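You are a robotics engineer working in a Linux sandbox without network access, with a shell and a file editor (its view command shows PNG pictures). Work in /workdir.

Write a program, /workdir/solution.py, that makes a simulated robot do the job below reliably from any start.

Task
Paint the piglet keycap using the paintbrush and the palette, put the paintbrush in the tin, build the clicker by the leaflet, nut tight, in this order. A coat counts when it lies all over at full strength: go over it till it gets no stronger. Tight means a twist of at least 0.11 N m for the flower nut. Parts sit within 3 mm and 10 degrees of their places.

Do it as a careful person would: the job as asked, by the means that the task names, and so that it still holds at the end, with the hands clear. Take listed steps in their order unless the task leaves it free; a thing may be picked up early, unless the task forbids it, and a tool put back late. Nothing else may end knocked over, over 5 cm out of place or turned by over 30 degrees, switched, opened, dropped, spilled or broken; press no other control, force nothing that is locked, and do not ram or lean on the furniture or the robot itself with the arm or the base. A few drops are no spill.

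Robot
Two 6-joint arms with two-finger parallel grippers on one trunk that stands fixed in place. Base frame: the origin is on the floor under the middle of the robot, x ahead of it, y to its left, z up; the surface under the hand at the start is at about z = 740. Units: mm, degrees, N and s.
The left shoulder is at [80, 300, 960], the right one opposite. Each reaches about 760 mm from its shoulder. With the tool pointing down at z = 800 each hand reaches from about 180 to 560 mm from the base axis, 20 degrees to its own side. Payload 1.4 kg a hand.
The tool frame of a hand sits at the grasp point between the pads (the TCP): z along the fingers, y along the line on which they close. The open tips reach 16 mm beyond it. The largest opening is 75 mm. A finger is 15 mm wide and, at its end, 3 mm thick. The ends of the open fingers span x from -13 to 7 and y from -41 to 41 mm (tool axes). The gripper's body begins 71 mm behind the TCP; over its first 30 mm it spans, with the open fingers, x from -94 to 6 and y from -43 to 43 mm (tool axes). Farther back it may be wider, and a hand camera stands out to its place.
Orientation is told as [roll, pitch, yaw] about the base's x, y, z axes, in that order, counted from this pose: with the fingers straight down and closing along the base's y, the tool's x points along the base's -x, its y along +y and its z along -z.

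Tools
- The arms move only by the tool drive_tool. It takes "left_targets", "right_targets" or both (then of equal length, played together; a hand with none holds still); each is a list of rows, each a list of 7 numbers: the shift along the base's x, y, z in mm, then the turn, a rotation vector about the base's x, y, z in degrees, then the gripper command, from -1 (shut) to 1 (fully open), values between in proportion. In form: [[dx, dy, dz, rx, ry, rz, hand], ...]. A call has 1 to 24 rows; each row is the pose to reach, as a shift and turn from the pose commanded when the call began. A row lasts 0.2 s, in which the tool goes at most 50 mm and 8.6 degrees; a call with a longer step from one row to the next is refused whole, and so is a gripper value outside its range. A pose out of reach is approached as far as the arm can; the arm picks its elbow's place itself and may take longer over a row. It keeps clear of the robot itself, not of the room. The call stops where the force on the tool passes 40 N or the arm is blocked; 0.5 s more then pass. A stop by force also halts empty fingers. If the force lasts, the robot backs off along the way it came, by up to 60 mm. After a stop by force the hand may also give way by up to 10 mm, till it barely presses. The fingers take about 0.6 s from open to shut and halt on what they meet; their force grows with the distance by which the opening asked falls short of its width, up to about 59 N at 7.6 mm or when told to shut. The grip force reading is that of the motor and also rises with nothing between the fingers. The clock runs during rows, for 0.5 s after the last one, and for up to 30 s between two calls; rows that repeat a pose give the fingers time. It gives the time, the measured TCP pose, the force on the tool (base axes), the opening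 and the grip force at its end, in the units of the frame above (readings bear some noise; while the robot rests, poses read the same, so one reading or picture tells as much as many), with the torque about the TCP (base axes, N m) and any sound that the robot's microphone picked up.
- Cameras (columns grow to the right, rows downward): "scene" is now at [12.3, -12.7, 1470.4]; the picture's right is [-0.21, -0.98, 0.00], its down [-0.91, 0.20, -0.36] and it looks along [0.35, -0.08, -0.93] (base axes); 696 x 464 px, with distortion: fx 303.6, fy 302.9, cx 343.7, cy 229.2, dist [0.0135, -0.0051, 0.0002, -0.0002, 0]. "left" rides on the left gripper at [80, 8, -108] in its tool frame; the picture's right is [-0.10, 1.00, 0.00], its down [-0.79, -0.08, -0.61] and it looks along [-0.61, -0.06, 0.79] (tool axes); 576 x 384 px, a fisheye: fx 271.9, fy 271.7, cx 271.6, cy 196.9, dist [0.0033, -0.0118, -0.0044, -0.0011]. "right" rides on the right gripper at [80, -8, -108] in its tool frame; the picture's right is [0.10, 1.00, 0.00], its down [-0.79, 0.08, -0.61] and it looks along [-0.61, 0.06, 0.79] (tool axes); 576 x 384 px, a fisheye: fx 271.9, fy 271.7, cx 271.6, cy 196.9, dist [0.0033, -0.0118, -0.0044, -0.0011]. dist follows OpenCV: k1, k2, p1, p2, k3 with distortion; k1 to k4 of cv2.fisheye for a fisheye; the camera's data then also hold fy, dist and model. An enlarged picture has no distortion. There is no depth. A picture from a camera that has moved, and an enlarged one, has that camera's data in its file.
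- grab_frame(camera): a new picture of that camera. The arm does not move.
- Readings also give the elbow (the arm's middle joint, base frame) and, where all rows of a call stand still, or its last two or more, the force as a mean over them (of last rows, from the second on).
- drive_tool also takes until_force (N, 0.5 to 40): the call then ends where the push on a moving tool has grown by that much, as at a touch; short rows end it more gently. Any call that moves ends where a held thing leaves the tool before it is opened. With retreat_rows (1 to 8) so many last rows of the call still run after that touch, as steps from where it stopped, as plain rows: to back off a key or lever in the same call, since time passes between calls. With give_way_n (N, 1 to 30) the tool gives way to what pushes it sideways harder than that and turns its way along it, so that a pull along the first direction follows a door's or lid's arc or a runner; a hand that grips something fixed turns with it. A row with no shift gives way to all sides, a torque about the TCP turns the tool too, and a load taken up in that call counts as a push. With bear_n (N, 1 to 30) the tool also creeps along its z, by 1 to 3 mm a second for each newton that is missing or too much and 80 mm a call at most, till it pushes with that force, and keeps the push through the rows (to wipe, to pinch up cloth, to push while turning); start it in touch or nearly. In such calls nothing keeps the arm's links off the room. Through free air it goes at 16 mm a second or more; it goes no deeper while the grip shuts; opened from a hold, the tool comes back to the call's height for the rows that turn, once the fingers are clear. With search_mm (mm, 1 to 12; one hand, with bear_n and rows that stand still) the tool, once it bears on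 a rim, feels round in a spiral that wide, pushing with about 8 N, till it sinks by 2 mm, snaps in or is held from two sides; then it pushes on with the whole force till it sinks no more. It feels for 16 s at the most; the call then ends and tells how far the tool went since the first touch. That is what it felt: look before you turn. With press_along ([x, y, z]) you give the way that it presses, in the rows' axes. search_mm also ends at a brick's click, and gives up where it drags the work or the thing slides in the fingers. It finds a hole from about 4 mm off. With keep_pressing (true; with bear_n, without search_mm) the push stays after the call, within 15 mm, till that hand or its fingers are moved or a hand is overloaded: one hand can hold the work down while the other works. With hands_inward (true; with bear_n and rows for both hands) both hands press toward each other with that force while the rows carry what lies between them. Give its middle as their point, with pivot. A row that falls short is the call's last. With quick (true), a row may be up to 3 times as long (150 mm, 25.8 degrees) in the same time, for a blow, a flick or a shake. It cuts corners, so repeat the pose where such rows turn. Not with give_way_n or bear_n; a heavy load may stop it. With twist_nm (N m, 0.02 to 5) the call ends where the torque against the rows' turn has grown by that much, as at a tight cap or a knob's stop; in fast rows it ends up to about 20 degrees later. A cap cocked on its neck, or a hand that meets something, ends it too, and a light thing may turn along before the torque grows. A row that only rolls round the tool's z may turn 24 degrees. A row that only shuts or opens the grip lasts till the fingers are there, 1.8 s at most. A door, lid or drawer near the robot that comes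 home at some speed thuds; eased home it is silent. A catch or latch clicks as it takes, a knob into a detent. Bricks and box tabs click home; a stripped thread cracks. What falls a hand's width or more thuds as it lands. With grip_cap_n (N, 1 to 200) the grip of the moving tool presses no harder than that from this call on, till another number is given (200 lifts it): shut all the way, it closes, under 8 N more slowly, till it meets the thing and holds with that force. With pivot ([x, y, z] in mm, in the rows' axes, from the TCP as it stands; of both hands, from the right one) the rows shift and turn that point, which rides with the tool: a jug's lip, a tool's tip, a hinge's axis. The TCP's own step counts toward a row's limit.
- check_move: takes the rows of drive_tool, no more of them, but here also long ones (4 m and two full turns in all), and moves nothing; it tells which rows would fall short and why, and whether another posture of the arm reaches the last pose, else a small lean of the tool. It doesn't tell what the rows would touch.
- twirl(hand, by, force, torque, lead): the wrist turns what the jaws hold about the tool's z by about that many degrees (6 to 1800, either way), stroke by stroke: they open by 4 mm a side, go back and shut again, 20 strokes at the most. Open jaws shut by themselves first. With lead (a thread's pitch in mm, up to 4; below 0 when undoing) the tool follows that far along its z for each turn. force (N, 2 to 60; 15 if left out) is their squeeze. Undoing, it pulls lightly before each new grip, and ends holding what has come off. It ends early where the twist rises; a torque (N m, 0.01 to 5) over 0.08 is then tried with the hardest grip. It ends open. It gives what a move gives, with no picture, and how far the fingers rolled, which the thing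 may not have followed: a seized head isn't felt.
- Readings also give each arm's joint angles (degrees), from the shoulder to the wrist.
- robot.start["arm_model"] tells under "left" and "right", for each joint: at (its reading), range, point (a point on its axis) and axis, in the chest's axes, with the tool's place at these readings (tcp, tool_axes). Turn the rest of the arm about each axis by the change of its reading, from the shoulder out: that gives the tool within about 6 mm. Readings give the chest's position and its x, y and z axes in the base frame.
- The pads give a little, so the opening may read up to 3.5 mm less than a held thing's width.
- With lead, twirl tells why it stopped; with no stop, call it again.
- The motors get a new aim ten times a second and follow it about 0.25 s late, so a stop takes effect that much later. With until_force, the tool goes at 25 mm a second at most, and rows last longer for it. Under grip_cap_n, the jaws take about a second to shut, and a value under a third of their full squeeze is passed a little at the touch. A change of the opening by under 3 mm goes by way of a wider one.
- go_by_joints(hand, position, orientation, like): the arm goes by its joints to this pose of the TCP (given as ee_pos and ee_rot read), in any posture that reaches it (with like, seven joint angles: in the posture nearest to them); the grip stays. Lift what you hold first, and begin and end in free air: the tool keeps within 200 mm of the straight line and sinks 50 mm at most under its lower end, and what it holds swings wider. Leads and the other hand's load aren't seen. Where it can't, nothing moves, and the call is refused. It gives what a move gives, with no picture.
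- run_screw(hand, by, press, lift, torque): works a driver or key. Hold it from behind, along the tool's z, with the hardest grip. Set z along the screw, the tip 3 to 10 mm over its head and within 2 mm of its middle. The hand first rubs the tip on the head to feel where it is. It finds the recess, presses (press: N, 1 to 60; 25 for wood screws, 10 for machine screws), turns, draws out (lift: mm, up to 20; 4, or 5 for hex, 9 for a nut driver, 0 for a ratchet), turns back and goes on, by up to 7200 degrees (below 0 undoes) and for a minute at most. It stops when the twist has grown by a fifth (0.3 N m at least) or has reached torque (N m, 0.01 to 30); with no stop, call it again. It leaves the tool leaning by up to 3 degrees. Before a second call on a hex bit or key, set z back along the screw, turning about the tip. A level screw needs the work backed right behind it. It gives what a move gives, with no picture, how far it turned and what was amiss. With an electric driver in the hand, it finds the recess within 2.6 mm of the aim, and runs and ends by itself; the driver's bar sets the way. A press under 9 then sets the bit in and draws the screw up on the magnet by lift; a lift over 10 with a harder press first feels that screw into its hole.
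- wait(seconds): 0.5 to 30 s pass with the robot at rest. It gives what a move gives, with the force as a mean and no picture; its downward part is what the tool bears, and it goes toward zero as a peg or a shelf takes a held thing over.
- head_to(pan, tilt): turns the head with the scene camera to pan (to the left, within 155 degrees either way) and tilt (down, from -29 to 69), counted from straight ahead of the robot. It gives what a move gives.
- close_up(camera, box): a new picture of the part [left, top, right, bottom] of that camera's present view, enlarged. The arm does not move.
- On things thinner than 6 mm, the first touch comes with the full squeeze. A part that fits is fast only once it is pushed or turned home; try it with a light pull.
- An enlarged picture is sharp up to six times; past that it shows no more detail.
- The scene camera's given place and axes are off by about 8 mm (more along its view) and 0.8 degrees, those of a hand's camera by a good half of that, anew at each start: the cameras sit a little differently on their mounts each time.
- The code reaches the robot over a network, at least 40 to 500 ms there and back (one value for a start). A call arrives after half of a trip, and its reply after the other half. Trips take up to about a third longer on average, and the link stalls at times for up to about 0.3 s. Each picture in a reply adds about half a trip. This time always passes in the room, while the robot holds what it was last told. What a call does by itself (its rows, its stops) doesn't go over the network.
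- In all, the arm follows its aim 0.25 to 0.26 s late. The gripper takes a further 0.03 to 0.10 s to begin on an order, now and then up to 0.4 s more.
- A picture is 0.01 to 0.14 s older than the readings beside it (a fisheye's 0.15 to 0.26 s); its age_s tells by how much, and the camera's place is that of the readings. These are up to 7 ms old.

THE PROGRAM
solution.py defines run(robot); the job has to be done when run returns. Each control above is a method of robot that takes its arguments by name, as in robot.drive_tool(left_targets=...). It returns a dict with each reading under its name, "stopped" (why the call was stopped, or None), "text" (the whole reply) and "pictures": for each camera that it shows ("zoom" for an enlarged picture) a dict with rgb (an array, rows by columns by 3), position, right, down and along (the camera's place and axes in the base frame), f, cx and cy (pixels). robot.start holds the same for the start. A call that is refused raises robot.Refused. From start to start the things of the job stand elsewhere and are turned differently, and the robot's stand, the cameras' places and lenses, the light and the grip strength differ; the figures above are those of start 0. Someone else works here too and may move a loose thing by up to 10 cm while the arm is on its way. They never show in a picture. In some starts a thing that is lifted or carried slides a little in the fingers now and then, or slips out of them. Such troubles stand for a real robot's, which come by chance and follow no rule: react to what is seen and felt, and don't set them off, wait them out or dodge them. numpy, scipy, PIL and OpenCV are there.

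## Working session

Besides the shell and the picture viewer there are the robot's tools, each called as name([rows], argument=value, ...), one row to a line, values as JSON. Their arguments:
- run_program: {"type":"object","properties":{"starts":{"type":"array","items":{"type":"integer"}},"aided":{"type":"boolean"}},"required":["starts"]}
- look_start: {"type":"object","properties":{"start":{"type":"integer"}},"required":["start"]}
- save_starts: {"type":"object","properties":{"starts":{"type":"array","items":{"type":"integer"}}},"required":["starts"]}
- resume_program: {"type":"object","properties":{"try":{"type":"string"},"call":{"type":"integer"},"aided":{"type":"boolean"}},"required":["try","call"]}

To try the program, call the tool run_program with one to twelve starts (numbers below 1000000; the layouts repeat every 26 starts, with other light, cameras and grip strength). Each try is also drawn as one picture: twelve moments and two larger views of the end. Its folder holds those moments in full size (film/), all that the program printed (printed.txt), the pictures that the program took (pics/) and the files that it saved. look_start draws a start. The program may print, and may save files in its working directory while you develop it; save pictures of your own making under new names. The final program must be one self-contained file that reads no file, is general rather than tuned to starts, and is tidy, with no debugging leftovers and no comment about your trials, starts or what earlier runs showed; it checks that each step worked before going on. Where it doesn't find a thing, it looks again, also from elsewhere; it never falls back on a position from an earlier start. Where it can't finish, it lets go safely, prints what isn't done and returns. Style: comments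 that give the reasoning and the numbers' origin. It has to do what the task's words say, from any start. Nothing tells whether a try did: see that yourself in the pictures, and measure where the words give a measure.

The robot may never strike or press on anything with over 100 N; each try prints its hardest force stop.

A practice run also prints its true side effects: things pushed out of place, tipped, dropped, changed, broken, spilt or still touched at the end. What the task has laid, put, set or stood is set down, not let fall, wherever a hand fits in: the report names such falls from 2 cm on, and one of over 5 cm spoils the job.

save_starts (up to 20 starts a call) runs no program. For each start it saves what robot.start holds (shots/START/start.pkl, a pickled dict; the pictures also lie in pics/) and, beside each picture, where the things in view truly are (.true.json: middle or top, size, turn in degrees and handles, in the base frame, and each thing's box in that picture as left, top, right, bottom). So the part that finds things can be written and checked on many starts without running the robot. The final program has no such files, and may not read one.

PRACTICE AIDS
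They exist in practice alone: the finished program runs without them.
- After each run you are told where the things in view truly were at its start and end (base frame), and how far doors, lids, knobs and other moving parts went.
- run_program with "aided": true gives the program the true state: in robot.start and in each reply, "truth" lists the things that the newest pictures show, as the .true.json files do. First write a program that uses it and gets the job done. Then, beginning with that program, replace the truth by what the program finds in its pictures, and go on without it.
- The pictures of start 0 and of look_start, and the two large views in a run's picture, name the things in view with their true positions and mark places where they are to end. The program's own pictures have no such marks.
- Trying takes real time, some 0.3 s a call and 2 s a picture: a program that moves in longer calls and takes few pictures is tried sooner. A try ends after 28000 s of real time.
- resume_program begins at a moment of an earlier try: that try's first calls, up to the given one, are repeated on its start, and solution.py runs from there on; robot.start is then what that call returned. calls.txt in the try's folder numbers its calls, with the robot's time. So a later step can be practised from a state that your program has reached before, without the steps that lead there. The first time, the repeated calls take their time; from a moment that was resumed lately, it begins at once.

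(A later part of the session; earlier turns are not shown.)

```bash
cd /workdir; cat src/p4*
```

```text
# ---------------------------------------------------------------------------------------------
# Where everything is. The motors' readings and the cameras' mounts are off by some degrees and
# millimetres, so these errors are estimated together with the things' places from every look.
# ---------------------------------------------------------------------------------------------

class Estimate:
    """An iterated Kalman filter over named groups of numbers."""

    def __init__(self):
        self.slots, self.mean, self.covariance = {}, np.zeros(0), np.zeros((0, 0))

    def __getitem__(self, key):
        return self.mean[self.slots[key]]

    def start(self, key, value, spread):
        if key not in self.slots:
            self.slots[key] = len(self.mean) + np.arange(len(spread))
            self.mean = np.pad(self.mean, (0, len(spread)))
            self.covariance = np.pad(self.covariance, (0, len(spread)))
        self.loosen(key, spread, keep=0.0)
        self.mean[self.slots[key]] = value

    def loosen(self, key, spread, keep=1.0):
        slots = self.slots[key]
        self.mean[slots] *= keep
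        self.covariance[slots] *= keep
        self.covariance[:, slots] *= keep
        self.covariance[slots, slots] += np.square(spread)

    def slope(self, function, keys):
        value = function()
        slope = np.zeros((len(value), len(self.mean)))
        for slot in np.concatenate([self.slots[key] for key in keys]):
            self.mean[slot] += 0.01
            slope[:, slot] = (function() - value) / 0.01
            self.mean[slot] -= 0.01
        return value, slope

    def doubt(self, function, keys):
        """The function's value and its covariance."""
        value, slope = self.slope(function, keys)
        return value, slope @ self.covariance @ slope.T

    def update(self, miss, keys, noise):
        """Take in a measurement; miss() tells by how much the estimate disagrees with it."""
        before = self.mean.copy()
        for _ in range(3):
            value, slope = self.slope(miss, keys)
            spread = slope @ self.covariance
            gain = np.linalg.solve(spread @ slope.T + noise, spread).T
            self.mean = before - gain @ (value + slope @ (before - self.mean))
        self.covariance = self.covariance - gain @ spread
        self.covariance = (self.covariance + self.covariance.T) / 2


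SAG = np.array([0.12, 0.2, 0.2, 0.25, 0.2, 0.25])   # the joints' error that changes with posture
SAG_RANGE = 35.0                                    # degrees of travel over which it does so
TABLE_MIDDLE, TABLE_HALF = np.array([450.0, 0.0]), (340, 620)       # all that the arms can reach


class Senses:
    """The robot's readings and pictures, and what follows from them."""

    def __init__(self, robot):
        self.robot, self.reading = robot, robot.start
        self.kinds = dict(KINDS)
        self.lifts = {}         # the things that lie about, with their height over the table
        self.loads = {}         # hand: the thing in it and its pose in that hand's camera
        self.lenses = {eye: View(picture) for eye, picture in robot.start["pictures"].items()}
        self.mounts = {side: inv(self.read(side)) @ self.lenses[side].given for side in SIDE}
        self.scene_given = self.lenses["scene"].given
        self.last_posture = {}
        self.state = Estimate()
        self.state.start("scene", 0, (8, 8, 18, 0.8, 0.8, 0.8))
        for side in SIDE:
            self.state.start((side, "offsets"), 0, np.full(6, 2.0))
            self.state.start((side, "sag"), 0, SAG)
            self.state.start((side, "mount"), 0, (3, 3, 8, 0.4, 0.4, 0.4))
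            self.last_posture[side] = inverse(side, self.read(side))

    def call(self, control, **arguments):
        self.reading = getattr(self.robot, control)(**arguments)
        return self.reading

    def read(self, side):
        """The tool's pose by the motors."""
        roll, pitch, yaw = self.reading[side + "_ee_rot"]
        return at(*self.reading[side + "_ee_pos"]) @ rz(yaw) @ ry(pitch) @ rx(roll) @ DOWN

    def width(self, side):
        return self.reading[side + "_grip_width"]

    def joint_error(self, side):
        return self.state[side, "offsets"] + self.state[side, "sag"]

    def joints(self, side, read=None):
        return inverse(side, self.read(side) if read is None else read) + self.joint_error(side)

    def tool(self, side, read=None):
        """The tool's true pose."""
        return forward(side, self.joints(side, read))

    def mount(self, side):
        return self.mounts[side] @ to_pose(self.state[side, "mount"])

    def camera(self, eye, view=None):
        """The camera's true pose, now or when it took `view`."""
        if eye == "scene":
            return self.scene_given @ to_pose(self.state["scene"])
        read = None if view is None else view.given @ inv(self.mounts[eye])
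        return self.tool(eye, read) @ self.mount(eye)

    def errors(self, eye):
        return ["scene"] if eye == "scene" else [(eye, "offsets"), (eye, "sag"), (eye, "mount")]

    def place(self, name):
        return up(self.lifts[name]) @ on_table(*self.state[name])

    def note_place(self, name, pose, lift=0.0, spread=(40, 40, 20)):
        """Start a thing's estimate anew, as a rule so loosely that the next look decides."""
        self.lifts[name] = lift
        self.state.start(name, (pose[0, 3], pose[1, 3], yaw_of(pose)), spread)

    def hold(self, side):
        """The held thing's pose in the tool's frame."""
        return self.mount(side) @ self.loads[side][1]

    def picture(self, eye, points=None, margin=8.0):
        """A picture enlarged on points in the camera's frame, or a whole one."""
        lens, saturation = self.lenses[eye], 1.0 if eye == "scene" else HAND_SATURATION
        if points is not None:
            pixels = lens.project(points)
            low, high = pixels.min(0), pixels.max(0)
            aspect = np.array([1.5 if eye == "scene" else 1.0, 1.0])
            side = ((high - low + 2 * margin * lens.f / norm(points).min()) / aspect).max()
            size = aspect * max(side, lens.size[0] / 6 / aspect[0])     # sharp up to six times
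            if size[1] < 0.7 * lens.size[1]:
                low = np.clip((low + high - size) / 2, 0, lens.size - size)
                reply = self.robot.close_up(camera=eye, box=[*map(float, np.r_[low, low + size])])
                return View(reply["pictures"]["zoom"], saturation, lens.table)
        return View(self.robot.grab_frame(camera=eye)["pictures"][eye], saturation, lens.table)

    def screens(self, eye, with_load=True):
        """The gripper and its load, which hide things from the hand's camera."""
        if eye == "scene":
            return []
        screens = [apply(inv(self.mount(eye)), solid)
                   for solid in [GRIPPER_BODY, *finger_solids(self.width(eye))]]
        if with_load and eye in self.loads:
            name, pose = self.loads[eye]
            screens.append(apply(pose, self.kinds[name].shape.points()))
        return screens

    def find_fingers(self, side):
        """Fix the hand's camera to its open fingers; whether they showed well enough."""
        shape, tips = fingers_shape(self.width(side)), (FINGER_FRONT, 0, FINGER[0][0])
        guess = inv(self.mount(side))
        view = self.picture(side, apply(guess, shape.points()), 10)
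        fit = max((Fit(view, shape, guess @ at(x, y, 0), (8, 8, 8, 0.3, 0.3, 0.3), 5)
                   for x in (-6, 0, 6) for y in (-5, 0, 5)), key=lambda fit: fit.share)
        self.log("fingers", side, fit.share, gap(inv(guess), inv(fit.pose)), fit=fit)  #D
        if fit.share < 0.55:
            return False
        self.state.update(lambda: apply(inv(self.mount(side)), tips) - apply(fit.pose, tips),
                          [(side, "mount")], np.diag([0.15, 0.3, 0.5]) ** 2)
        return True

    def allow_for_travel(self, eye):
        """What earlier looks told of the joints' sag fades as the arm moves away."""
        if eye != "scene":
            posture = inverse(eye, self.read(eye))
            keep = 0.98 * np.exp(-0.5 * (norm(posture - self.last_posture[eye]) / SAG_RANGE) ** 2)
            self.state.loosen((eye, "sag"), SAG * np.sqrt(1 - keep ** 2), keep)
            self.last_posture[eye] = posture

    def expect(self, eye, name):
        """A thing's pose in the camera's frame, and how far off that may be."""
        guess = inv(self.camera(eye)) @ self.place(name)
        _, covariance = self.state.doubt(lambda: gap(self.camera(eye) @ guess, self.place(name)),
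                                         self.errors(eye) + [name])
        return guess, np.sqrt(np.diag(covariance))

    def take_in(self, eye, name, fit):
        """Add a sighting to the estimate, unless the thing does not lie flat on the table."""
        keys, guess = self.errors(eye) + [name], inv(self.camera(eye, fit.view)) @ self.place(name)
        pose = self.kinds[name].nearest_alike(fit.pose, guess)
        noise = fit.covariance + np.diag([0.1, 0.1, 0.25, 0.15, 0.15, 0.1]) ** 2
        if name == "brush":
            noise[3, 3] += 100          # a round rod does not show its roll

        def miss():
            return gap(self.camera(eye, fit.view) @ pose, self.place(name))

        def surprise():
            value, covariance = self.state.doubt(miss, keys)
            return value @ np.linalg.solve(covariance + noise, value)

        self.log("see", eye, name, f"share {fit.share:.2f} seen {fit.seen:.2f} chi {surprise():.0f}", miss(), np.sqrt(np.diag(noise)), fit=fit, sight=(eye, name, pose, noise))  #D
        if surprise() > 25:         # beyond chance for six numbers: the thing has been moved
            self.note_place(name, self.camera(eye, fit.view) @ pose, self.lifts[name])
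            if surprise() > 60:
                return False
        self.state.update(miss, keys, noise)
        return True

    def look_at(self, eye, name):
        """Look at a thing where it is thought to be; whether it is there."""
        kind = self.kinds[name]
        self.allow_for_travel(eye)
        self.state.loosen(name, (0.4, 0.4, 0.3))
        guess, spread = self.expect(eye, name)
        reach = np.clip(2.5 * spread[:3].max(), 3, 6)
        view = self.picture(eye, apply(guess, kind.corners()), 6 + 2 * min(spread[:3].max(), 12))
        guess = inv(self.camera(eye, view)) @ self.place(name)
        fit = Fit(view, kind.shape, guess, 3 * spread + (2, 2, 1, 0.5, 0.5, 3), reach,
                  self.screens(eye))
        if name == "brush" and (end := ferrule_ends(view, fit.pose)[0]) is not None:
            slide = apply(inv(fit.pose), end)[0] - FERRULE[0, 0]
            fit = Fit(view, kind.shape, fit.pose @ at(slide, 0, 0), (1, 3, 3, 0.5, 1, 3), 1,
                      self.screens(eye))
            self.log("slide", slide, *ferrule_ends.debug)  #D
        if fit.share >= kind.share and fit.count >= 30:
            if name not in CAPS or read_face(view, fit.pose)[:2] == (name, 0):
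                return self.take_in(eye, name, fit)
        self.log("not there", eye, name, fit.share, fit.count, spread, fit=fit)  #D
        return False

    def look_for(self, eye, names, middle=TABLE_MIDDLE, half=TABLE_HALF, wide=None):
        """Search a part of the table for a thing, or for several caps; those not found."""
        missing, kind = list(names), self.kinds[names[0]]
        wide = wide or self.picture(eye)
        self.allow_for_travel(eye)
        for lift in kind.lifts:
            for place in search(wide, self.camera(eye, wide), kind, middle, half,
                                4 + 3 * len(names), lift):
                if any(self.covers(other, place) for other in self.lifts if other not in missing
                       and self.kinds[other].is_long and missing != ["brush"]):
                    continue
                guess = inv(self.camera(eye)) @ place
                _, covariance = self.state.doubt(lambda: gap(self.camera(eye) @ guess, place),
                                                 self.errors(eye))
                spread = 2 * np.sqrt(np.diag(covariance)) + (15, 15, 2, 0.5, 0.5, 15)
                view = self.picture(eye, apply(guess, kind.corners()), 25)
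                ways = kind.others
                if ways is EITHER_WAY and names[0] in self.lifts:
                    # A part of it looks much the same either way round, and a push does not
                    # turn it end for end.
                    heading = self.place(names[0])[:2, 0]
                    ways = [way for way in ways if (place @ way)[:2, 0] @ heading > 0]
                name, fit = identify(view, names[0], self.kinds, [guess @ way for way in ways],
                                     spread, self.screens(eye))
                self.log("candidate", eye, names[0], name, place[:2, 3], f"{fit.share:.2f} {fit.count}", fit.match if name in CAPS else identify.shares, fit=fit)  #D
                if name in missing and fit.share >= kind.share and fit.count >= 30:
                    if self.lifts.get(name) != lift:
                        self.note_place(name, self.camera(eye, view) @ fit.pose, lift)
                    if self.take_in(eye, name, fit):
                        missing.remove(name)
                if not missing:
                    return []
        return missing

    def covers(self, name, pose):
        """Whether a place lies within a thing's footprint, or behind the leaflet's foot."""
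        x, y, _ = apply(inv(self.place(name)), pose[:3, 3])
        if name == "leaflet":
            return x > 0 and abs(y) < 230
        length, width, _ = self.kinds[name].size
        return abs(x) < length / 2 and abs(y) < width / 2
```

```bash
cd /workdir; ls runs | tail -15; grep -n "CAP_SEAT\b" src/p2* src/p1*; grep -n "STEM_TOP" src/p2*; python3 dev/u37.py '059*' | tail -60
```

```text
058_start22
058_start4
058_start9
059_start100
059_start101
059_start102
059_start103
059_start104
059_start105
059_start106
059_start107
059_start108
059_start109
059_start110
059_start111
src/p2_shapes.py:130:COVER_TOP, CAP_SEAT = BASE_TOP + COVER_HEIGHT, 34.0
src/p2_shapes.py:132:         **{animal: at(x, 0, CAP_SEAT) for x, animal in zip(SWITCH_X, CAPS)}}
120:BASE_TOP, HOUSING_TOP, STEM_TOP, STUD_TOP = 18.0, 28.0, 40.0, 37.8
182:            shape.add_slab(rounded(6.5, 6.5, 0.5, 1.2, x), HOUSING_TOP, STEM_TOP, (1, -1, 0), 3,
280:    "base": Kind(base_shape(), (215, 48, STEM_TOP), [(215, 48, 0, ["green"])], range(0, 180, 4),
059_start100 hen est [0.2 0.3] true [1.  0.8] at press est [-0.1  0.2 30.9] True 61.0
059_start101 hen est [-0.3 -0. ] true [2. 0.] at press est [ 1.3  1.4 37.2] False -90.0
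059_start101 hen est [-0.1  0.2] true [1. 1.] at press est [ 1.2  1.2 37.4] False -90.0
059_start101 hen est [0.2 0.3] true [2. 1.] at press est [ 1.2  1.2 37.4] False -90.0
059_start101 hen est [0.2 0.5] true [1. 1.] at press est [-1.3 -1.  30.8] True -90.0
059_start101 hen est [0.3 0.4] true [2. 1.] at press est [-1.3 -1.  30.8] True -90.0
059_start101 cow est [0.5 0.1] true [2. 0.] at press est [ 2.1  0.8 36.8] False -90.0
059_start102 hen est [-0.3  0.3] true [0.2 0.1] at press est [-0.7  0.2 30.8] True 44.0
059_start102 panda est [0.4 0.4] true [2. 0.] at press est [ 0.5 -1.6 36.5] False 44.0
059_start102 piglet est [0.2 0.1] true [2.2 0.7] at press est [ 1.  -0.9 35.5] False 44.0
059_start103 hen est [-0.2 -1. ] true [ 0.6 -2. ] at press est [-1.2  0.2 31.9] True 60.0
059_start104 hen est [ 0.2 -0.4] true [-0.4 -1.6] at press est [-0.2  0.5 30.2] True 59.0
059_start104 piglet est [-0.2  0.4] true [-2.4  0.4] at press est [-1.5 -1.1 35.2] False 59.0
059_start104 piglet est [-0.   0.1] true [-1.  0.] at press est [-1.1 -1.6 34.7] False 59.0
059_start104 piglet est [-2.4 -0. ] true [-4.6  0.2] at press est [-4.  -1.3 34.7] False 59.0
059_start105 hen est [ 0.8 -0.2] true [0.6 0.6] at press est [-0.3 -0.1 29.9] True 119.0
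059_start106 hen est [0.3 0. ] true [ 0.2 -1.5] at press est [-0.2  0.5 30.8] True -44.0
059_start107 hen est [0.1 2.4] true [1.7 2.1] at press est [-0.1 -0.1 30. ] True -120.0
059_start108 hen est [-0.2  0.4] true [-1.9  1. ] at press est [-2.6 -1.  36.6] False 59.0
059_start108 hen est [0. 0.] true [-1.4  0.1] at press est [ 0.8  0.5 29.3] True 59.0
059_start109 hen est [ 0.  -0.4] true [-1.6 -0.4] at press est [ 0.5 -0.3 30.6] True 57.0
059_start110 hen est [ 0.2 -1.6] true [ 2.3 -1. ] at press est [ 1.2  0.4 35.8] False -120.0
059_start110 hen est [ 0.2 -0.5] true [1.3 0.8] at press est [-0.7 -0.3 29.4] True -120.0
059_start111 hen est [0.4 0.2] true [ 2.7 -0.9] at press est [-1.6 -0.6 31.4] True 59.0
059_start111 piglet est [-0.2 -0.4] true [-1.9 -1.1] at press est [-1.  -1.8 35.2] False 60.0
hen true-est mean [0.6 0.1] sd [1.3 0.8] | est when clicked [-0.5 -0.1] [0.7 0.5]
cow true-est mean [ 0.5 -0.1] sd [1.  0.5] | est when clicked [-0.2 -0. ] [0.4 0.5]
panda true-est mean [ 0.1 -0.1] sd [1.1 0.6] | est when clicked [-0.1 -0. ] [0.5 0.4]
piglet true-est mean [-0.3 -0. ] sd [1.3 0.5] | est when clicked [0. 0.] [0.7 0.5]
```

```bash
cd /workdir; cat src/p2*
```

```text
# ---------------------------------------------------------------------------------------------
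# The things as the cameras see them. Each has its frame at the middle of its underside, x along
# its length. All sizes are measured on the parts in enlarged pictures.
# ---------------------------------------------------------------------------------------------

SECTION_POINTS = 12


class Shape:
    """A thing's outline as short edge pieces.

    A piece has a direction and a cross-section; the point of the section that stands out
    farthest as seen from the camera lies on the outline. `contrast` is the mix of red, green and
    blue, or the lesser of two mixes, that is higher inside the outline than outside. Solids hide
    the pieces of lower layers.
    """

    def __init__(self):
        self.sections = np.zeros((0, SECTION_POINTS, 3))
        self.directions = np.zeros((0, 3))
        self.contrasts = np.zeros((0, 2, 3))
        self.layers = np.zeros(0)
        self.solids = []

    def add_pieces(self, sections, directions, contrast, layer):
        count = len(sections)
        pick = np.linspace(0, sections.shape[1] - 1, SECTION_POINTS).round().astype(int)
        self.sections = np.concatenate([self.sections, sections[:, pick]])
        self.directions = np.vstack([self.directions, np.broadcast_to(directions, (count, 3))])
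        self.contrasts = np.vstack([self.contrasts, np.broadcast_to(contrast, (count, 2, 3))])
        self.layers = np.r_[self.layers, np.full(count, layer)]

    def add_slab(self, outline, low, high, contrast, layer=0, top=0.0, foot=0.0, walls=False):
        """An outline drawn up from low to high, with its top and foot edges rounded."""
        along = unit(np.roll(outline, -1, 0) - np.roll(outline, 1, 0))
        inward = np.cross((0, 0, 1), along)
        arc = np.linspace(0, np.pi / 2, SECTION_POINTS // 2)
        inset = np.r_[foot * (1 - np.cos(arc)), top * (1 - np.cos(arc))]
        height = np.r_[low + foot * (1 - np.sin(arc)), high - top * (1 - np.sin(arc))]
        sections = outline[:, None] + inward[:, None] * inset[:, None]
        sections[..., 2] = height
        self.add_pieces(sections, along, contrast, layer)
        self.solids.append((sections[:, [0, 5, 6, 9, 11]].reshape(-1, 3), layer))
        if walls:
            # Tall, narrow parts show mostly their upright edges.
            heading = np.radians(np.arange(15, 360, 30))
            outermost = outline[(outline[:, :2] @ [np.cos(heading), np.sin(heading)]).argmax(0)]
            rings = np.array([outermost + (0, 0, z) for z in np.arange(low + 1, high - top, 1.5)])
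            for way in (1, -1):
                self.add_pieces(rings, (0, 0, way), contrast, layer)
        return self

    def add_rim(self, outline, height, contrast, layer=0):
        """A flat outline that hides nothing: a hole's mouth or a patch of colour."""
        along = unit(np.roll(outline, -1, 0) - np.roll(outline, 1, 0))
        self.add_pieces(outline[:, None] + (0, 0, height), along, contrast, layer)
        return self

    def add_dome(self, middle, a, b, angle, height, contrast):
        around = np.linspace(0, 2 * np.pi, int(8 + 3 * (a + b)), endpoint=False)[:, None]
        rise = np.linspace(0, 1.3, SECTION_POINTS)
        sections = np.stack(np.broadcast_arrays(a * np.cos(around) * np.cos(rise),
                                                b * np.sin(around) * np.cos(rise),
                                                height * np.sin(rise)), -1)
        along = unit(np.c_[-a * np.sin(around), b * np.cos(around), 0 * around])
        self.add_pieces(apply(at(*middle) @ rz(angle), sections), apply(rz(angle), along),
                        contrast, 0)

    def add_line(self, start, end, contrast, spacing=1.5):
        """A straight edge, with the thing on its left as the camera sees it."""
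        start, end = np.array(start, float), np.array(end, float)
        points = np.linspace(start, end, max(4, int(norm(end - start) / spacing)))[1:-1]
        self.add_pieces(points[:, None], unit(end - start), contrast, 0)

    def add_rod(self, xs, radii, contrast):
        """A round rod along x."""
        x = np.arange(xs[0] + 1, xs[-1] - 0.9, 2.0)
        radius = np.interp(x, xs, radii)[:, None]
        arc = np.radians(np.linspace(-55, 55, SECTION_POINTS))
        for way in (1, -1):
            sections = np.stack(np.broadcast_arrays(x[:, None], -way * radius * np.cos(arc),
                                                    radius * np.sin(arc)), -1)
            self.add_pieces(sections, (way, 0, 0), contrast, 0)

    def add_shape(self, other, pose, layer=0, edges=True):
        if edges:
            self.sections = np.concatenate([self.sections, apply(pose, other.sections)])
            self.directions = np.vstack([self.directions, other.directions @ pose[:3, :3].T])
            self.contrasts = np.vstack([self.contrasts, other.contrasts])
            self.layers = np.r_[self.layers, other.layers + layer]
        self.solids += [(apply(pose, points), own + layer) for points, own in other.solids]
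        return self

    def points(self):
        return self.sections.reshape(-1, 3)


def rounded(length, width, radius, spacing, x=0.0):
    """Evenly spaced points round a rectangle with rounded corners, anticlockwise."""
    angle = np.radians(np.concatenate([np.linspace(a, a + 90, 16) for a in (0, 90, 180, 270)]))
    corner = np.repeat([(1, 1), (-1, 1), (-1, -1), (1, -1)], 16, 0)
    path = (corner * (length / 2 - radius, width / 2 - radius)
            + radius * np.c_[np.cos(angle), np.sin(angle)])
    path = np.vstack([path, path[0]])
    run = np.r_[0, np.cumsum(norm(np.diff(path, axis=0)))]
    where = np.linspace(0, run[-1], 4 * int(run[-1] / spacing / 4 + 1), endpoint=False)
    return np.c_[x + np.interp(where, run, path[:, 0]), np.interp(where, run, path[:, 1]),
                 0 * where]


# Contrasts against the blue table; each is about nil for the table's own colour, so that a
# shadow's edge does not count.
PALE, GREEN, YELLOW, RED = (1, 0, -0.6), (0, 1, -0.85), (0.5, 0.5, -0.7), (1, -1, 0.23)
WHITE = (PALE, (-0.14, 0, 0.46))        # nil for the yellow cover as well
DARK, RED_ON_PALE, HANDLE = (-0.33, -0.33, -0.33), (0, -0.5, -0.5), (1, -0.7, -0.3)

SWITCH_X = (-78.0, -40.0, -2.0, 36.0)
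STUD_X = 85.0
BASE_TOP, HOUSING_TOP, STEM_TOP, STUD_TOP = 18.0, 28.0, 40.0, 37.8
COVER_HEIGHT, CAP_HEIGHT, NUT_HEIGHT = 8.0, 13.5, 14.0
BRUSH_RADIUS, BRUSH_TIP = 4.4, 97.0         # the tip from the middle
FERRULE = np.array([(53.0, 0, 8.7), (83.0, 0, 7.4)])        # the top of its two ends
COAT = 0.9                                  # how thick the paint lies
POOL_X = -30.0                              # the pink pool in the palette
LEAFLET_LEAN = 0.5                          # mm back for each mm up

# The leaflet's order from the far end to the nut, every face with its top to the base's +y.
CAPS = ("hen", "cow", "panda", "piglet")
COVER_TOP, CAP_SEAT = BASE_TOP + COVER_HEIGHT, 34.0
SEATS = {"cover": up(BASE_TOP), "nut": at(STUD_X, 0, COVER_TOP),
         **{animal: at(x, 0, CAP_SEAT) for x, animal in zip(SWITCH_X, CAPS)}}

# The raised marks of each face: x (mirrored where not nil), y, half axes, angle, height and how
# much they darken the green channel.
FACES = {
    "hen": [(4.0, 8.4, 2.5, 3.7, -23, 1.55, 1), (0, 9.2, 2.24, 4.1, 0, 1.8, 1),
            (1.2, -8.0, 1.24, 2.2, 0, 0.75, 1), (5.5, -1.0, 1.44, 1.66, 0, 0.8, 1),
            (0, -3.4, 2.94, 2.34, 0, 1.4, 0.35)],
    "cow": [(10.1, 6.9, 4.4, 3.05, 42, 1.7, 1), (4.6, 0.5, 1.15, 1.32, 0, 0.8, 1)],
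    "panda": [(8.5, 1.0, 4.3, 3.2, -35, 1.25, 1), (0, -2.5, 1.93, 1.35, 0, 0.8, 1),
              (3.0, 8.0, 1.14, 1.14, 0, 0.8, 1), (0, 8.5, 1.15, 1.53, 0, 0.8, 1)],
    "piglet": [(6.0, 1.0, 1.12, 1.3, 0, 0.75, 1), (0, -4.0, 4.3, 3.15, 0, 1.2, 0.45),
               (0, 9.0, 2.9, 1.6, 0, 1.0, 0.45)],
}


def face_marks(animal):
    for x, y, a, b, angle, height, ink in FACES[animal]:
        for mirror in (1, -1) if x else (1,):
            yield mirror * x, y, a, b, mirror * angle, height, ink


def cap_shape(animal=None, painted=()):
    """painted: the walls that bear a coat, each by the turn that takes the -x wall to it."""
    shape = Shape().add_slab(rounded(29, 29, 4.5, 1.0), 0, CAP_HEIGHT, WHITE, top=2.8)
    for yaw in painted:     # a coat stands out beyond the wall's rounded edges
        sections = apply(rz(-yaw), shape.sections)
        coated = sections[:, 0, 0] < -13.4
        sections[coated, :, 0] = -14.5 - COAT
        sections[coated, :, 2] = np.linspace(-0.7, 12.3, SECTION_POINTS)
        shape.sections = apply(rz(yaw), sections)
        shape.directions[coated] = apply(rz(yaw), (0, -1, 0))
    for x, y, a, b, angle, height, _ in face_marks(animal) if animal else ():
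        shape.add_dome((x, y, CAP_HEIGHT), a, b, angle, height, RED_ON_PALE)
    return shape


def base_shape(parts=()):
    """The base with the parts that have been built on to it."""
    shape, covered = Shape(), "cover" in parts
    if not covered:     # in the cover's shade its walls take on the table's colour
        shape.add_slab(rounded(215, 48, 10, 3), 2, BASE_TOP, GREEN, top=2, foot=1.5)
    for x, animal in zip(SWITCH_X, CAPS):
        if animal not in parts:
            if covered:     # the dark housing and the hole round it show as one
                shape.add_slab(rounded(17.3, 17.3, 1, 2, x), COVER_TOP, HOUSING_TOP, (0, -1, 0), 2,
                               top=2)
            else:
                shape.add_slab(rounded(15.6, 15.6, 1, 2, x), BASE_TOP, HOUSING_TOP, (0, -1, 0), 2,
                               top=1, walls=True)
            shape.add_slab(rounded(6.5, 6.5, 0.5, 1.2, x), HOUSING_TOP, STEM_TOP, (1, -1, 0), 3,
                           top=0.5, walls=True)
    if "nut" not in parts:
        shape.add_slab(rounded(6, 6, 3, 1.2, STUD_X), COVER_TOP + 0.5, STUD_TOP,
                       (0, -0.6, 0.4) if covered else (1, -1, 0.3), 2, top=1.5, walls=True)
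    # The nut may be turned any way, and the caps hide one another; so these only hide.
    for name in parts:
        part = cap_shape() if name in CAPS else nut_shape() if name == "nut" else cover_shape()
        shape.add_shape(part, SEATS[name], 1 if name == "cover" else 4, edges=name == "cover")
    return shape


def stud_shape():
    """The grey stud against the yellow cover, without its foot, which stands in a dark hole."""
    shape = Shape().add_slab(rounded(6, 6, 3, 0.4, STUD_X), COVER_TOP, STUD_TOP, (0, -0.5, 0.5),
                             top=1.6, walls=True)
    shape.solids.append((rounded(9, 9, 4.5, 1, STUD_X) + (0, 0, COVER_TOP), 1))
    return shape


def cover_shape(holes=False):
    shape = Shape().add_slab(rounded(211, 44, 9, 3), 0, COVER_HEIGHT, YELLOW, top=0.8)
    if holes:
        for x in SWITCH_X:
            shape.add_rim(rounded(17.3, 17.3, 0.1, 2, x), COVER_HEIGHT, (-0.6, -0.6, 0.4))
        shape.add_rim(rounded(7.6, 7.6, 3.8, 1.2, STUD_X), COVER_HEIGHT, (-0.6, -0.6, 0.4))
    return shape


def nut_shape():
    """Five lobes, one of them along +x, on a narrow collar that is hidden from above."""
    around = np.linspace(0, 2 * np.pi, 80, endpoint=False)
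    reach = 12.88 + 0.92 * np.cos(5 * around)
    outline = np.c_[reach * np.cos(around), reach * np.sin(around), 0 * around]
    shape = Shape().add_slab(outline, 3.6, NUT_HEIGHT, RED, top=0.4, foot=0.4)
    return shape.add_rim(rounded(6.86, 6.86, 3.43, 1), NUT_HEIGHT, (-1, -0.3, -0.3))


def brush_shape():
    """The red handle and the ferrule, the tip toward +x."""
    shape = Shape()
    shape.add_rod((-100, -75, -50, -25, 0, 25, 53), (2.5, 3.2, 3.7, 4.0, 4.3, 4.4, 4.3), HANDLE)
    shape.add_rod((53, 83), (4.3, 3.0), PALE)
    shape.add_line((53, -3, 3), (53, 3, 3), HANDLE, 0.6)
    shape.add_line((-100, 2, 0), (-100, -2, 0), HANDLE, 0.6)
    return Shape().add_shape(shape, up(BRUSH_RADIUS))


def palette_shape():
    """The flat top with the mouths of its wells; the walls are too dim to tell from the table."""
    shape = Shape().add_rim(rounded(126, 72, 6, 3), 10, (0.5, 0.3, 0))
    shape.add_rim(rounded(52, 60, 0.1, 3, POOL_X), 10, (0, -0.7, -0.3))
    for x, y in itertools.product((18, 46), (-16.5, 16.5)):
        shape.add_rim(rounded(22, 27, 0.1, 4, x) + (0, y, 0), 10, DARK)
    return shape


def leaflet_shape():
    """The sheet, from the middle of its foot; it leans away along +x."""
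    shape, top = Shape(), (LEAFLET_LEAN * 265, 0, 265)
    shape.add_line((0, 210, 0), (0, -210, 0), PALE, 6)
    shape.add_line((0, -210, 0), np.multiply(top, 0.3) + (0, -210, 0), PALE, 6)
    shape.add_line(np.multiply(top, 0.3) + (0, 210, 0), (0, 210, 0), PALE, 6)
    return shape


class Kind:
    """What is known of a thing beforehand.

    size is its box. It is searched for by its patches (length, width, middle along x, colours),
    turned by each of yaws; they look the same if the thing lies in one of the ways `others`.
    The thing itself looks the same after a turn by `period`. Its underside lies at one of the
    heights `lifts` over the table. It counts as seen once that `share` of its outline is found.
    """

    def __init__(self, shape, size, patches, yaws, others=(rz(0),), period=360, lifts=(0.0,),
                 share=0.5):
        self.shape, self.size, self.patches, self.yaws = shape, np.array(size, float), patches, yaws
        self.others, self.period, self.lifts, self.share = others, period, lifts, share
        self.is_long = max(size) > 100

    def nearest_alike(self, pose, guess):
        """Of the poses in which the thing looks as it does at `pose`, the one nearest the guess."""
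        return pose @ rz(self.period * round(yaw_of(inv(pose) @ guess) / self.period))

    def corners(self):
        return np.array(list(itertools.product((-0.5, 0.5), (-0.5, 0.5), (0, 1)))) * self.size


def cap_kind(animal, painted=()):
    return Kind(cap_shape(animal, painted), (29, 29, CAP_HEIGHT + 1.5),
                [(29, 29, 0, ["white", "pink", "rose"])], range(0, 90, 15))


EITHER_WAY = (rz(0), rz(180))
END_FOR_END = rz(180) @ at(47, 0, 0)        # turns the brush about the middle of its red handle
REDS = ["pink", "rose", "red"]
KINDS = {
    "base": Kind(base_shape(), (215, 48, STEM_TOP), [(215, 48, 0, ["green"])], range(0, 180, 4),
                 EITHER_WAY),
    "cover": Kind(cover_shape(True), (211, 44, COVER_HEIGHT), [(211, 44, 0, ["yellow", "wood"])],
                  range(0, 180, 4), EITHER_WAY),
    # The leaflet's foot has a dim edge, of which much goes unseen.
    "leaflet": Kind(leaflet_shape(), (60, 420, 0), [(30, 420, 15, ["white"])], range(-20, 21, 2),
                    share=0.35),
    "tin": Kind(Shape().add_rim(rounded(250, 70, 8.4, 4), 18, PALE), (250, 70, 18),
                [(250, 70, 0, ["white"])], range(0, 180, 4), period=180),
    "palette": Kind(palette_shape(), (126, 72, 10),
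                    [(126, 72, 0, ["white", "pink"]), (40, 46, POOL_X, REDS)], range(0, 360, 8)),
    # The brush lies on its rest or on the table.
    "brush": Kind(brush_shape(), (200, 9, 9), [(153, 6, -23.5, REDS)], range(0, 180, 3),
                  [at(x, 0, 0) @ way for x in (-8, 0, 8) for way in (rz(0), END_FOR_END)],
                  lifts=(17.6, 0.0)),
    "nut": Kind(nut_shape(), (27.6, 27.6, NUT_HEIGHT), [(23, 23, 0, REDS)], (0,),
                [rz(angle) for angle in (0, 18, 36, 54)], period=72),
    **{animal: cap_kind(animal) for animal in CAPS},
}
BLANK_CAP, STUD = cap_shape(), stud_shape()

# Cross-sections of a finger from its tip back: z, the rear edge's x and the thickness. The edge
# on the camera's side runs straight.
FINGER = [(15.6, -5.0, 3.0), (-11.0, -27.0, 7.7), (-40.4, -72.0, 20.0), (-66.0, -90.0, 26.0)]
FINGER_FRONT = 6.3
GRIPPER_BODY = np.vstack([rounded(100, 86, 10, 15, -44) + (0, 0, z) for z in (-64, -101)])


def finger_solids(width):
    """Both fingers as convex pieces in the tool's frame."""
    return [np.array([(x, way * (width / 2 + y), z) for z, rear, thick in sections
                      for x in (FINGER_FRONT, rear) for y in (0, thick)])
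            for way in (1, -1) for sections in zip(FINGER, FINGER[1:])]


def fingers_shape(width):
    """The edges that outline the open fingers in the hand's own camera."""
    shape = Shape()
    for way in (1, -1):
        inner = [(rear, way * width / 2, z) for z, rear, _ in FINGER[1::-1]]
        outer = [(FINGER_FRONT, way * (width / 2 + thick), z) for z, _, thick in FINGER[:3]]
        path = (inner + [(FINGER_FRONT, way * width / 2, FINGER[0][0])] + outer)[::-way]
        for start, end in zip(path, path[1:]):
            shape.add_line(start, end, DARK, norm(np.subtract(start, end)) / 12)
    return shape
```

```bash
cd /workdir; cat dev/u37.py; for r in 055 056 057 058; do echo == $r; python3 dev/u37.py "$r*" | grep -v " hen .*True" | head -30; done
```

```text
import glob,re,numpy as np
np.set_printoptions(precision=1,suppress=True,linewidth=200)
SX=dict(zip(("hen","cow","panda","piglet"),(-78,-40,-2,36)))
def nums(l): return [float(x) for x in re.findall(r'-?\d+\.?\d*(?:e-?\d+)?',l)]
import sys
rows=[]
for d in sorted(glob.glob('/workdir/runs/'+sys.argv[1])):
    L=open(d+'/log.txt').read().split('\n')
    for i,l in enumerate(L):
        m=re.search(r'\] hover (hen|cow|panda|piglet) (.*)',l)
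        if m:
            est=nums(m[2]); c=nums(L[i+1].split('truth')[1])[:4]; b=nums(L[i+2].split('truth')[1])[:4]
            a=np.radians(b[3]); R=np.array([[np.cos(a),np.sin(a)],[-np.sin(a),np.cos(a)]])
            t=R@(np.array(c[:2])-b[:2])-(SX[m[1]],0)
            h=next(x for x in L[i:] if '] height' in x); p=next(x for x in L[i:] if '] pressed' in x)
            hh=nums(h.split('height')[1])
            rows.append((d[14:],m[1],est[:2],t,hh[:3],'True' in p,b[3]))
for r in rows:
    if not r[5] or r[1]=='hen': print(r[0],r[1],'est',np.array(r[2]),'true',r[3],'at press est',np.array(r[4]),r[5],r[6])
for a in SX:
    e=np.array([r[3]-r[2] for r in rows if r[1]==a]); p=np.array([r[4][:2] for r in rows if r[1]==a and r[5]]); print(a,'true-est mean',e.mean(0),'sd',e.std(0),'| est when clicked',p.mean(0),p.std(0))
== 055
hen true-est mean nan sd nan | est when clicked nan nan
cow true-est mean nan sd nan | est when clicked nan nan
panda true-est mean nan sd nan | est when clicked nan nan
piglet true-est mean nan sd nan | est when clicked nan nan
== 056
hen true-est mean nan sd nan | est when clicked nan nan
cow true-est mean nan sd nan | est when clicked nan nan
panda true-est mean nan sd nan | est when clicked nan nan
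piglet true-est mean nan sd nan | est when clicked nan nan
== 057
hen true-est mean nan sd nan | est when clicked nan nan
cow true-est mean nan sd nan | est when clicked nan nan
panda true-est mean nan sd nan | est when clicked nan nan
piglet true-est mean nan sd nan | est when clicked nan nan
== 058
058_start0 hen est [-0.1  0.1] true [ 1.3 -0.6] at press est [ 1.2 -1.4 36.8] False 59.0
058_start0 piglet est [-0.6 -0.7] true [-2.7 -1. ] at press est [-1.8 -1.4 34.9] False 59.0
058_start12 hen est [-2.1 -3. ] true [-2.5 -3.3] at press est [-1.8 -1.3 36.1] False 102.0
058_start20 hen est [-0.3  0.1] true [-3.1 -0.2] at press est [-3.7 -1.2 37.1] False 87.0
058_start20 hen est [-0.4  0.4] true [-2.1 -0.2] at press est [-3.6 -0.7 36.5] False 87.0
058_start20 hen est [-2.9  0.1] true [-6.3  2.6] at press est [-7.3 -0.8 36.2] False 87.0
hen true-est mean [-0.6  0. ] sd [1.4 0.9] | est when clicked [0.1 0.1] [0.9 0.4]
cow true-est mean [-0.3  0.2] sd [1.  0.8] | est when clicked [ 0.1 -0.1] [0.7 0.5]
panda true-est mean [-0.3  0.1] sd [0.4 0.7] | est when clicked [-0.  0.] [0.6 0.6]
piglet true-est mean [-0.8 -0.1] sd [1.  0.8] | est when clicked [0.3 0.2] [0.9 0.8]/workdir/dev/u37.py:21: RuntimeWarning: Mean of empty slice.
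  e=np.array([r[3]-r[2] for r in rows if r[1]==a]); p=np.array([r[4][:2] for r in rows if r[1]==a and r[5]]); print(a,'true-est mean',e.mean(0),'sd',e.std(0),'| est when clicked',p.mean(0),p.std(0))
numpy/_core/_methods.py:144: RuntimeWarning: invalid value encountered in scalar divide
  ret = ret.dtype.type(ret / rcount)
numpy/_core/_methods.py:222: RuntimeWarning: Degrees of freedom <= 0 for slice
  ret = _var(a, axis=axis, dtype=dtype, out=out, ddof=ddof,
numpy/_core/_methods.py:180: RuntimeWarning: invalid value encountered in divide
  arrmean = um.true_divide(arrmean, div, out=arrmean,
numpy/_core/_methods.py:214: RuntimeWarning: invalid value encountered in scalar divide
  ret = ret.dtype.type(ret / rcount)
/workdir/dev/u37.py:21: RuntimeWarning: Mean of empty slice.
  e=np.array([r[3]-r[2] for r in rows if r[1]==a]); p=np.array([r[4][:2] for r in rows if r[1]==a and r[5]]); print(a,'true-est mean',e.mean(0),'sd',e.std(0),'| est when clicked',p.mean(0),p.std(0))
numpy/_core/_methods.py:144: RuntimeWarning: invalid value encountered in scalar divide
  ret = ret.dtype.type(ret / rcount)
numpy/_core/_methods.py:222: RuntimeWarning: Degrees of freedom <= 0 for slice
  ret = _var(a, axis=axis, dtype=dtype, out=out, ddof=ddof,
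numpy/_core/_methods.py:180: RuntimeWarning: invalid value encountered in divide
  arrmean = um.true_divide(arrmean, div, out=arrmean,
numpy/_core/_methods.py:214: RuntimeWarning: invalid value encountered in scalar divide
  ret = ret.dtype.type(ret / rcount)
/workdir/dev/u37.py:21: RuntimeWarning: Mean of empty slice.
  e=np.array([r[3]-r[2] for r in rows if r[1]==a]); p=np.array([r[4][:2] for r in rows if r[1]==a and r[5]]); print(a,'true-est mean',e.mean(0),'sd',e.std(0),'| est when clicked',p.mean(0),p.std(0))
numpy/_core/_methods.py:144: RuntimeWarning: invalid value encountered in scalar divide
  ret = ret.dtype.type(ret / rcount)
numpy/_core/_methods.py:222: RuntimeWarning: Degrees of freedom <= 0 for slice
  ret = _var(a, axis=axis, dtype=dtype, out=out, ddof=ddof,
numpy/_core/_methods.py:180: RuntimeWarning: invalid value encountered in divide
  arrmean = um.true_divide(arrmean, div, out=arrmean,
numpy/_core/_methods.py:214: RuntimeWarning: invalid value encountered in scalar divide
  ret = ret.dtype.type(ret / rcount)
```

```bash
cd /workdir; grep -n "STEP click\|hover\|height\|pressed\|TROUBLE\|see left base" runs/059_start101/log.txt | sed -n '/STEP click the hen/,$p' | cut -c1-220 | head -90; grep -n -i "force\|stopp" runs/059_start101/calls.txt | tail -20 | cut -c1-300
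```

```text
1011:[591 1067] STEP click the hen on 
1012:[591 1067] relay hen -inf 21.20 [440.  40. 740.   0.   0.   0.] ('left', Grasp(width=29, height=7, tip=2, x=0, yaw=270, lean=-15)) 
1049:[621 1119] see left base share 0.59 seen 0.47 chi 10 [-1.24 -2.08  0.79 -0.71  0.66  0.12] [0.36 0.22 0.37 0.41 0.2  0.11] #233
1052:[624 1120] see left base share 0.54 seen 0.52 chi 3 [ 0.75  0.11 -0.65  0.16 -0.13  0.22] [0.34 0.22 0.33 0.49 0.21 0.11] #235
1054:[625 1123] hover hen [-0.34 -0.04 44.93 -0.    0.1  -0.21] 
1058:[626 1127] height [ 1.26  1.43 37.21  0.19 -0.1  -0.16] 
1059:[626 1127] pressed hen False 0 
1064:[630 1132] see left base share 0.59 seen 0.49 chi 22 [ 0.55 -1.77  0.83 -0.62  0.39 -0.47] [0.33 0.2  0.34 0.36 0.19 0.11] #236
1067:[633 1134] see left base share 0.57 seen 0.52 chi 7 [ 1.23 -0.43 -0.69 -0.19 -0.38  0.14] [0.32 0.22 0.32 0.49 0.2  0.11] #238
1070:[635 1138] hover hen [-0.1   0.19 44.89  0.03  0.07  0.24] 
1075:[636 1141] TROUBLE click the hen on the left arm was stopped: stopped in row 11 (left hand): the force on the tool passed its limit at 40 N (the readings are from after the stop); the commanded pose is now the measu
1078:[637 1142] STEP click the hen on 
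1081:[639 1144] see left base share 0.56 seen 0.48 chi 9 [-0.45  1.23  0.34 -0.37  0.23 -0.19] [0.4  0.23 0.39 0.43 0.22 0.11] #239
1084:[642 1146] see left base share 0.57 seen 0.52 chi 2 [ 0.67 -0.27 -0.55 -0.3  -0.29  0.15] [0.45 0.27 0.37 0.58 0.25 0.12] #241
1088:[645 1152] hover hen [ 0.21  0.32 46.18 -0.14  0.04 -0.05] 
1092:[646 1156] height [ 1.17  1.16 37.36  0.04 -0.26  0.  ] 
1093:[646 1156] pressed hen False 0 
1098:[650 1162] see left base share 0.54 seen 0.48 chi 6 [-0.93  0.6   0.55 -0.31  0.27 -0.1 ] [0.39 0.23 0.37 0.44 0.22 0.11] #242
1101:[653 1163] see left base share 0.56 seen 0.52 chi 4 [ 0.92 -0.63 -0.52 -0.46 -0.26  0.06] [0.35 0.22 0.33 0.45 0.21 0.11] #244
1105:[656 1169] hover hen [ 0.23  0.45 44.32  0.07  0.13 -0.18] 
1110:[657 1172] TROUBLE click the hen on the left arm was stopped: stopped in row 11 (left hand): the force on the tool passed its limit at 40 N (the readings are from after the stop); the commanded pose is now the measu
1113:[658 1174] STEP click the hen on 
1116:[660 1176] see left base share 0.56 seen 0.47 chi 9 [-0.18  0.48  0.61 -0.32  0.46 -0.34] [0.33 0.19 0.35 0.36 0.19 0.11] #245
1119:[663 1177] see left base share 0.57 seen 0.51 chi 8 [ 1.01  0.13 -0.93 -0.01 -0.37  0.25] [0.31 0.22 0.31 0.48 0.2  0.11] #247
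1122:[665 1181] hover hen [ 0.34  0.38 46.01  0.05  0.01  0.26] 
1127:[666 1185] height [-1.31 -1.01 30.77 -0.23  0.31  0.28] 
1128:[666 1185] pressed hen True 0 
1140:[669 1190] STEP click the cow on 
1157:[683 1213] see left base share 0.75 seen 0.37 chi 8 [ 0.52 -1.97 -1.14 -1.68  0.21  0.17] [0.4  0.3  0.54 0.56 0.37 0.16] #251
1160:[686 1214] see left base share 0.69 seen 0.40 chi 8 [-1.33 -0.13  0.07 -0.11 -0.4   0.14] [0.26 0.32 0.35 0.74 0.25 0.12] #253
1163:[688 1219] hover cow [ 0.47  0.07 44.83  0.05 -0.1  -0.11] 
1167:[689 1223] height [ 2.09  0.75 36.79  0.33 -0.4   0.06] 
1168:[689 1223] pressed cow False 0 
1173:[693 1228] see left base share 0.79 seen 0.38 chi 10 [ 1.47 -1.17 -1.2  -0.97  0.24 -0.21] [0.4  0.3  0.5  0.56 0.32 0.15] #254
1176:[696 1230] see left base share 0.71 seen 0.38 chi 3 [-0.27 -0.2   0.29  0.03 -0.44 -0.  ] [0.25 0.32 0.37 0.72 0.27 0.12] #256
1179:[698 1234] hover cow [-0.02 -0.33 44.23 -0.08  0.2  -0.01] 
1184:[699 1238] height [-1.08 -1.27 30.07 -0.18  0.4  -0.04] 
1185:[699 1238] pressed cow True 0 
1196:[702 1242] STEP click the panda on 
1197:[702 1242] relay panda -inf 14.11 [300. 120. 740.   0.   0. -30.] ('right', Grasp(width=29, height=7, tip=2, x=0, yaw=0, lean=0)) 
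1240:[737 1326] see left base share 0.86 seen 0.41 chi 6 [ 0.55 -1.68 -1.36 -1.54  0.34  0.35] [0.39 0.32 0.45 0.67 0.35 0.14] #265
1243:[740 1328] see left base share 0.87 seen 0.33 chi 2 [-0.24  0.22 -0.72  0.17  0.19 -0.21] [0.35 0.39 0.41 0.95 0.28 0.13] #267
1245:[741 1330] hover panda [ 0.17  0.24 45.99  0.05 -0.05 -0.11] 
1250:[742 1334] height [-0.42 -0.69 30.52 -0.04  0.16 -0.04] 
1251:[742 1334] pressed panda True 0 
1261:[745 1338] STEP click the piglet on 
1262:[745 1338] relay piglet 3.41 15.24 [320.  80. 740.   0.   0.   0.] ('right', Grasp(width=29, height=7, tip=2, x=0, yaw=90, lean=-15)) 
1278:[758 1361] see left base share 0.80 seen 0.45 chi 5 [-0.83 -2.15 -2.52 -1.46  0.44  0.06] [0.42 0.32 0.41 0.74 0.59 0.16] #271
1281:[761 1362] see left base share 0.91 seen 0.29 chi 0 [-0.   -0.13 -0.11 -0.08  0.14 -0.1 ] [4.11 0.4  0.36 1.01 0.43 0.13] #273
1287:[766 1373] hover piglet [-0.81 -0.79 43.27 -0.27  0.09  0.11] 
1292:[767 1376] height [-0.69  0.03 29.81  0.12  0.19  0.21] 
1293:[767 1376] pressed piglet True 0 
```

```bash
cd /workdir; grep -c "cover has caught" runs/05[4-9]*/log.txt | grep -v ":0"; grep -n -A2 "hover cover\|\] height" runs/059_start102/log.txt | sed -n '1,40p' | cut -c1-200; grep -n "pick\|at grasp left cover" runs/059_start102/log.txt | cut -c1-200; sed -n 1,80p src/p1_geometry.py
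```

```text
runs/054_start23/log.txt:1
runs/054_start7/log.txt:1
runs/059_start102/log.txt:3
721:[443 728] hover cover [ 0.07  0.37 42.99  0.01 -0.04 -0.12] 
722-[443 728]   truth cover [410.0, 11.0, 787.0] 44.00 0 [782.0, 792.0] | est 
723-[443 728]   truth base [410.0, 13.0, 759.0] 44.00 0 [740.0, 778.0] | est [397.64  19.33  45.07]
--
726:[445 732] height [ 2.96 -2.78 32.66 -0.31 -2.53  0.08] 
727-[445 732]   truth cover [415.0, 11.0, 778.0] 44.00 3 [768.0, 789.0] | est 
728-[445 732]   truth base [410.0, 13.0, 759.0] 44.00 0 [740.0, 778.0] | est [397.64  19.33  45.07]
--
731:[447 735] height [ 2.56 -2.98 30.7  -0.18 -2.38  0.09] 
732-[447 735]   truth cover [415.0, 11.0, 778.0] 44.00 3 [768.0, 789.0] | est 
733-[447 735]   truth base [410.0, 13.0, 759.0] 44.00 0 [740.0, 778.0] | est [397.64  19.33  45.07]
--
750:[459 751] hover cover [ 0.18 -0.17 42.58 -0.16 -0.05 -0.04] 
751-[459 751]   truth cover [411.0, 11.0, 787.0] 44.00 0 [782.0, 792.0] | est 
752-[459 751]   truth base [410.0, 13.0, 759.0] 44.00 0 [740.0, 778.0] | est [397.79  18.99  44.98]
--
755:[461 755] height [ 1.33 -1.09 32.5  -0.04 -2.57  0.13] 
756-[461 755]   truth cover [413.0, 11.0, 778.0] 44.00 3 [768.0, 788.0] | est 
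757-[461 755]   truth base [410.0, 13.0, 759.0] 44.00 0 [740.0, 778.0] | est [397.79  18.99  44.98]
--
760:[463 758] height [ 1.61 -1.76 30.75 -0.26 -2.49  0.18] 
761-[463 758]   truth cover [413.0, 11.0, 778.0] 44.00 3 [768.0, 788.0] | est 
762-[463 758]   truth base [410.0, 13.0, 759.0] 44.00 0 [740.0, 778.0] | est [397.79  18.99  44.98]
--
780:[476 776] hover cover [-0.2  -0.19 44.01 -0.08  0.05 -0.19] 
781-[476 776]   truth cover [411.0, 11.0, 788.0] 44.00 0 [784.0, 793.0] | est 
782-[476 776]   truth base [411.0, 13.0, 759.0] 44.00 0 [740.0, 778.0] | est [398.12  18.97  44.81]
--
785:[478 780] height [ 1.89 -2.93 32.65 -0.42 -2.82  0.26] 
786-[478 780]   truth cover [414.0, 10.0, 778.0] 44.00 3 [768.0, 789.0] | est 
787-[478 780]   truth base [411.0, 13.0, 759.0] 44.00 0 [740.0, 778.0] | est [398.12  18.97  44.81]
--
790:[480 783] height [ 1.56 -3.37 30.89 -0.78 -2.63  0.29] 
791-[480 783]   truth cover [415.0, 10.0, 778.0] 44.00 3 [768.0, 788.0] | est 
792-[480 783]   truth base [411.0, 13.0, 759.0] 44.00 0 [740.0, 778.0] | est [398.12  18.97  44.81]
--
810:[493 801] hover cover [-0.06 -0.44 43.2   0.07 -0.03 -0.03] 
811-[493 801]   truth cover [412.0, 12.0, 788.0] 44.00 0 [783.0, 792.0] | est 
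812-[493 801]   truth base [411.0, 13.0, 759.0] 44.00 0 [740.0, 778.0] | est [398.38  18.98  44.78]
--
685:[413 685] at grasp left cover [ 65.76  -0.    17.34  64.51  -0.   168.04] [-0.63 -0.49 -0.55  0.08 -0.07 -0.07] 
705:[430 710] at grasp left cover [ 16.4   0.   16.6   0.   -0.  180. ] [ 0.81  0.27  0.68  0.01  0.05 -0.14] 
"""Paint the piglet keycap, lay the brush in the tin and build the clicker.

HEADER
"""
import functools
import itertools
from typing import NamedTuple

import cv2
import numpy as np
from scipy.ndimage import gaussian_filter1d
from scipy.optimize import least_squares
from scipy.spatial import Delaunay

TABLE_Z = 740.0
SIDE = {"left": 1.0, "right": -1.0}


class Trouble(Exception):
    """Something went wrong in a step, which may be tried again; the text says what."""


# ---------------------------------------------------------------------------------------------
# Poses (4 x 4 matrices; mm and degrees)
# ---------------------------------------------------------------------------------------------

def turn(vector):
    """The 4 x 4 turn about a rotation vector."""
    pose = np.eye(4)
    pose[:3, :3] = cv2.Rodrigues(np.radians(np.asarray(vector, float)))[0]
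    return pose


def rx(angle):
    return turn((angle, 0, 0))


def ry(angle):
    return turn((0, angle, 0))


def rz(angle):
    return turn((0, 0, angle))


def at(x, y, z):
    pose = np.eye(4)
    pose[:3, 3] = x, y, z
    return pose


def up(height):
    return at(0, 0, height)


def on_table(x, y, yaw):
    return at(x, y, TABLE_Z) @ rz(yaw)


def inv(pose):
    return np.linalg.inv(pose)


def apply(pose, points):
    return np.asarray(points, float) @ pose[:3, :3].T + pose[:3, 3]


def to_pose(six):
    """A shift and a rotation vector as a pose."""
    return at(*six[:3]) @ turn(six[3:])


def to_six(pose):
    return np.r_[pose[:3, 3], np.degrees(cv2.Rodrigues(pose[:3, :3].copy())[0][:, 0])]


def gap(start, end):
    """Where `end` lies in the frame of `start`."""
    return to_six(inv(start) @ end)
```

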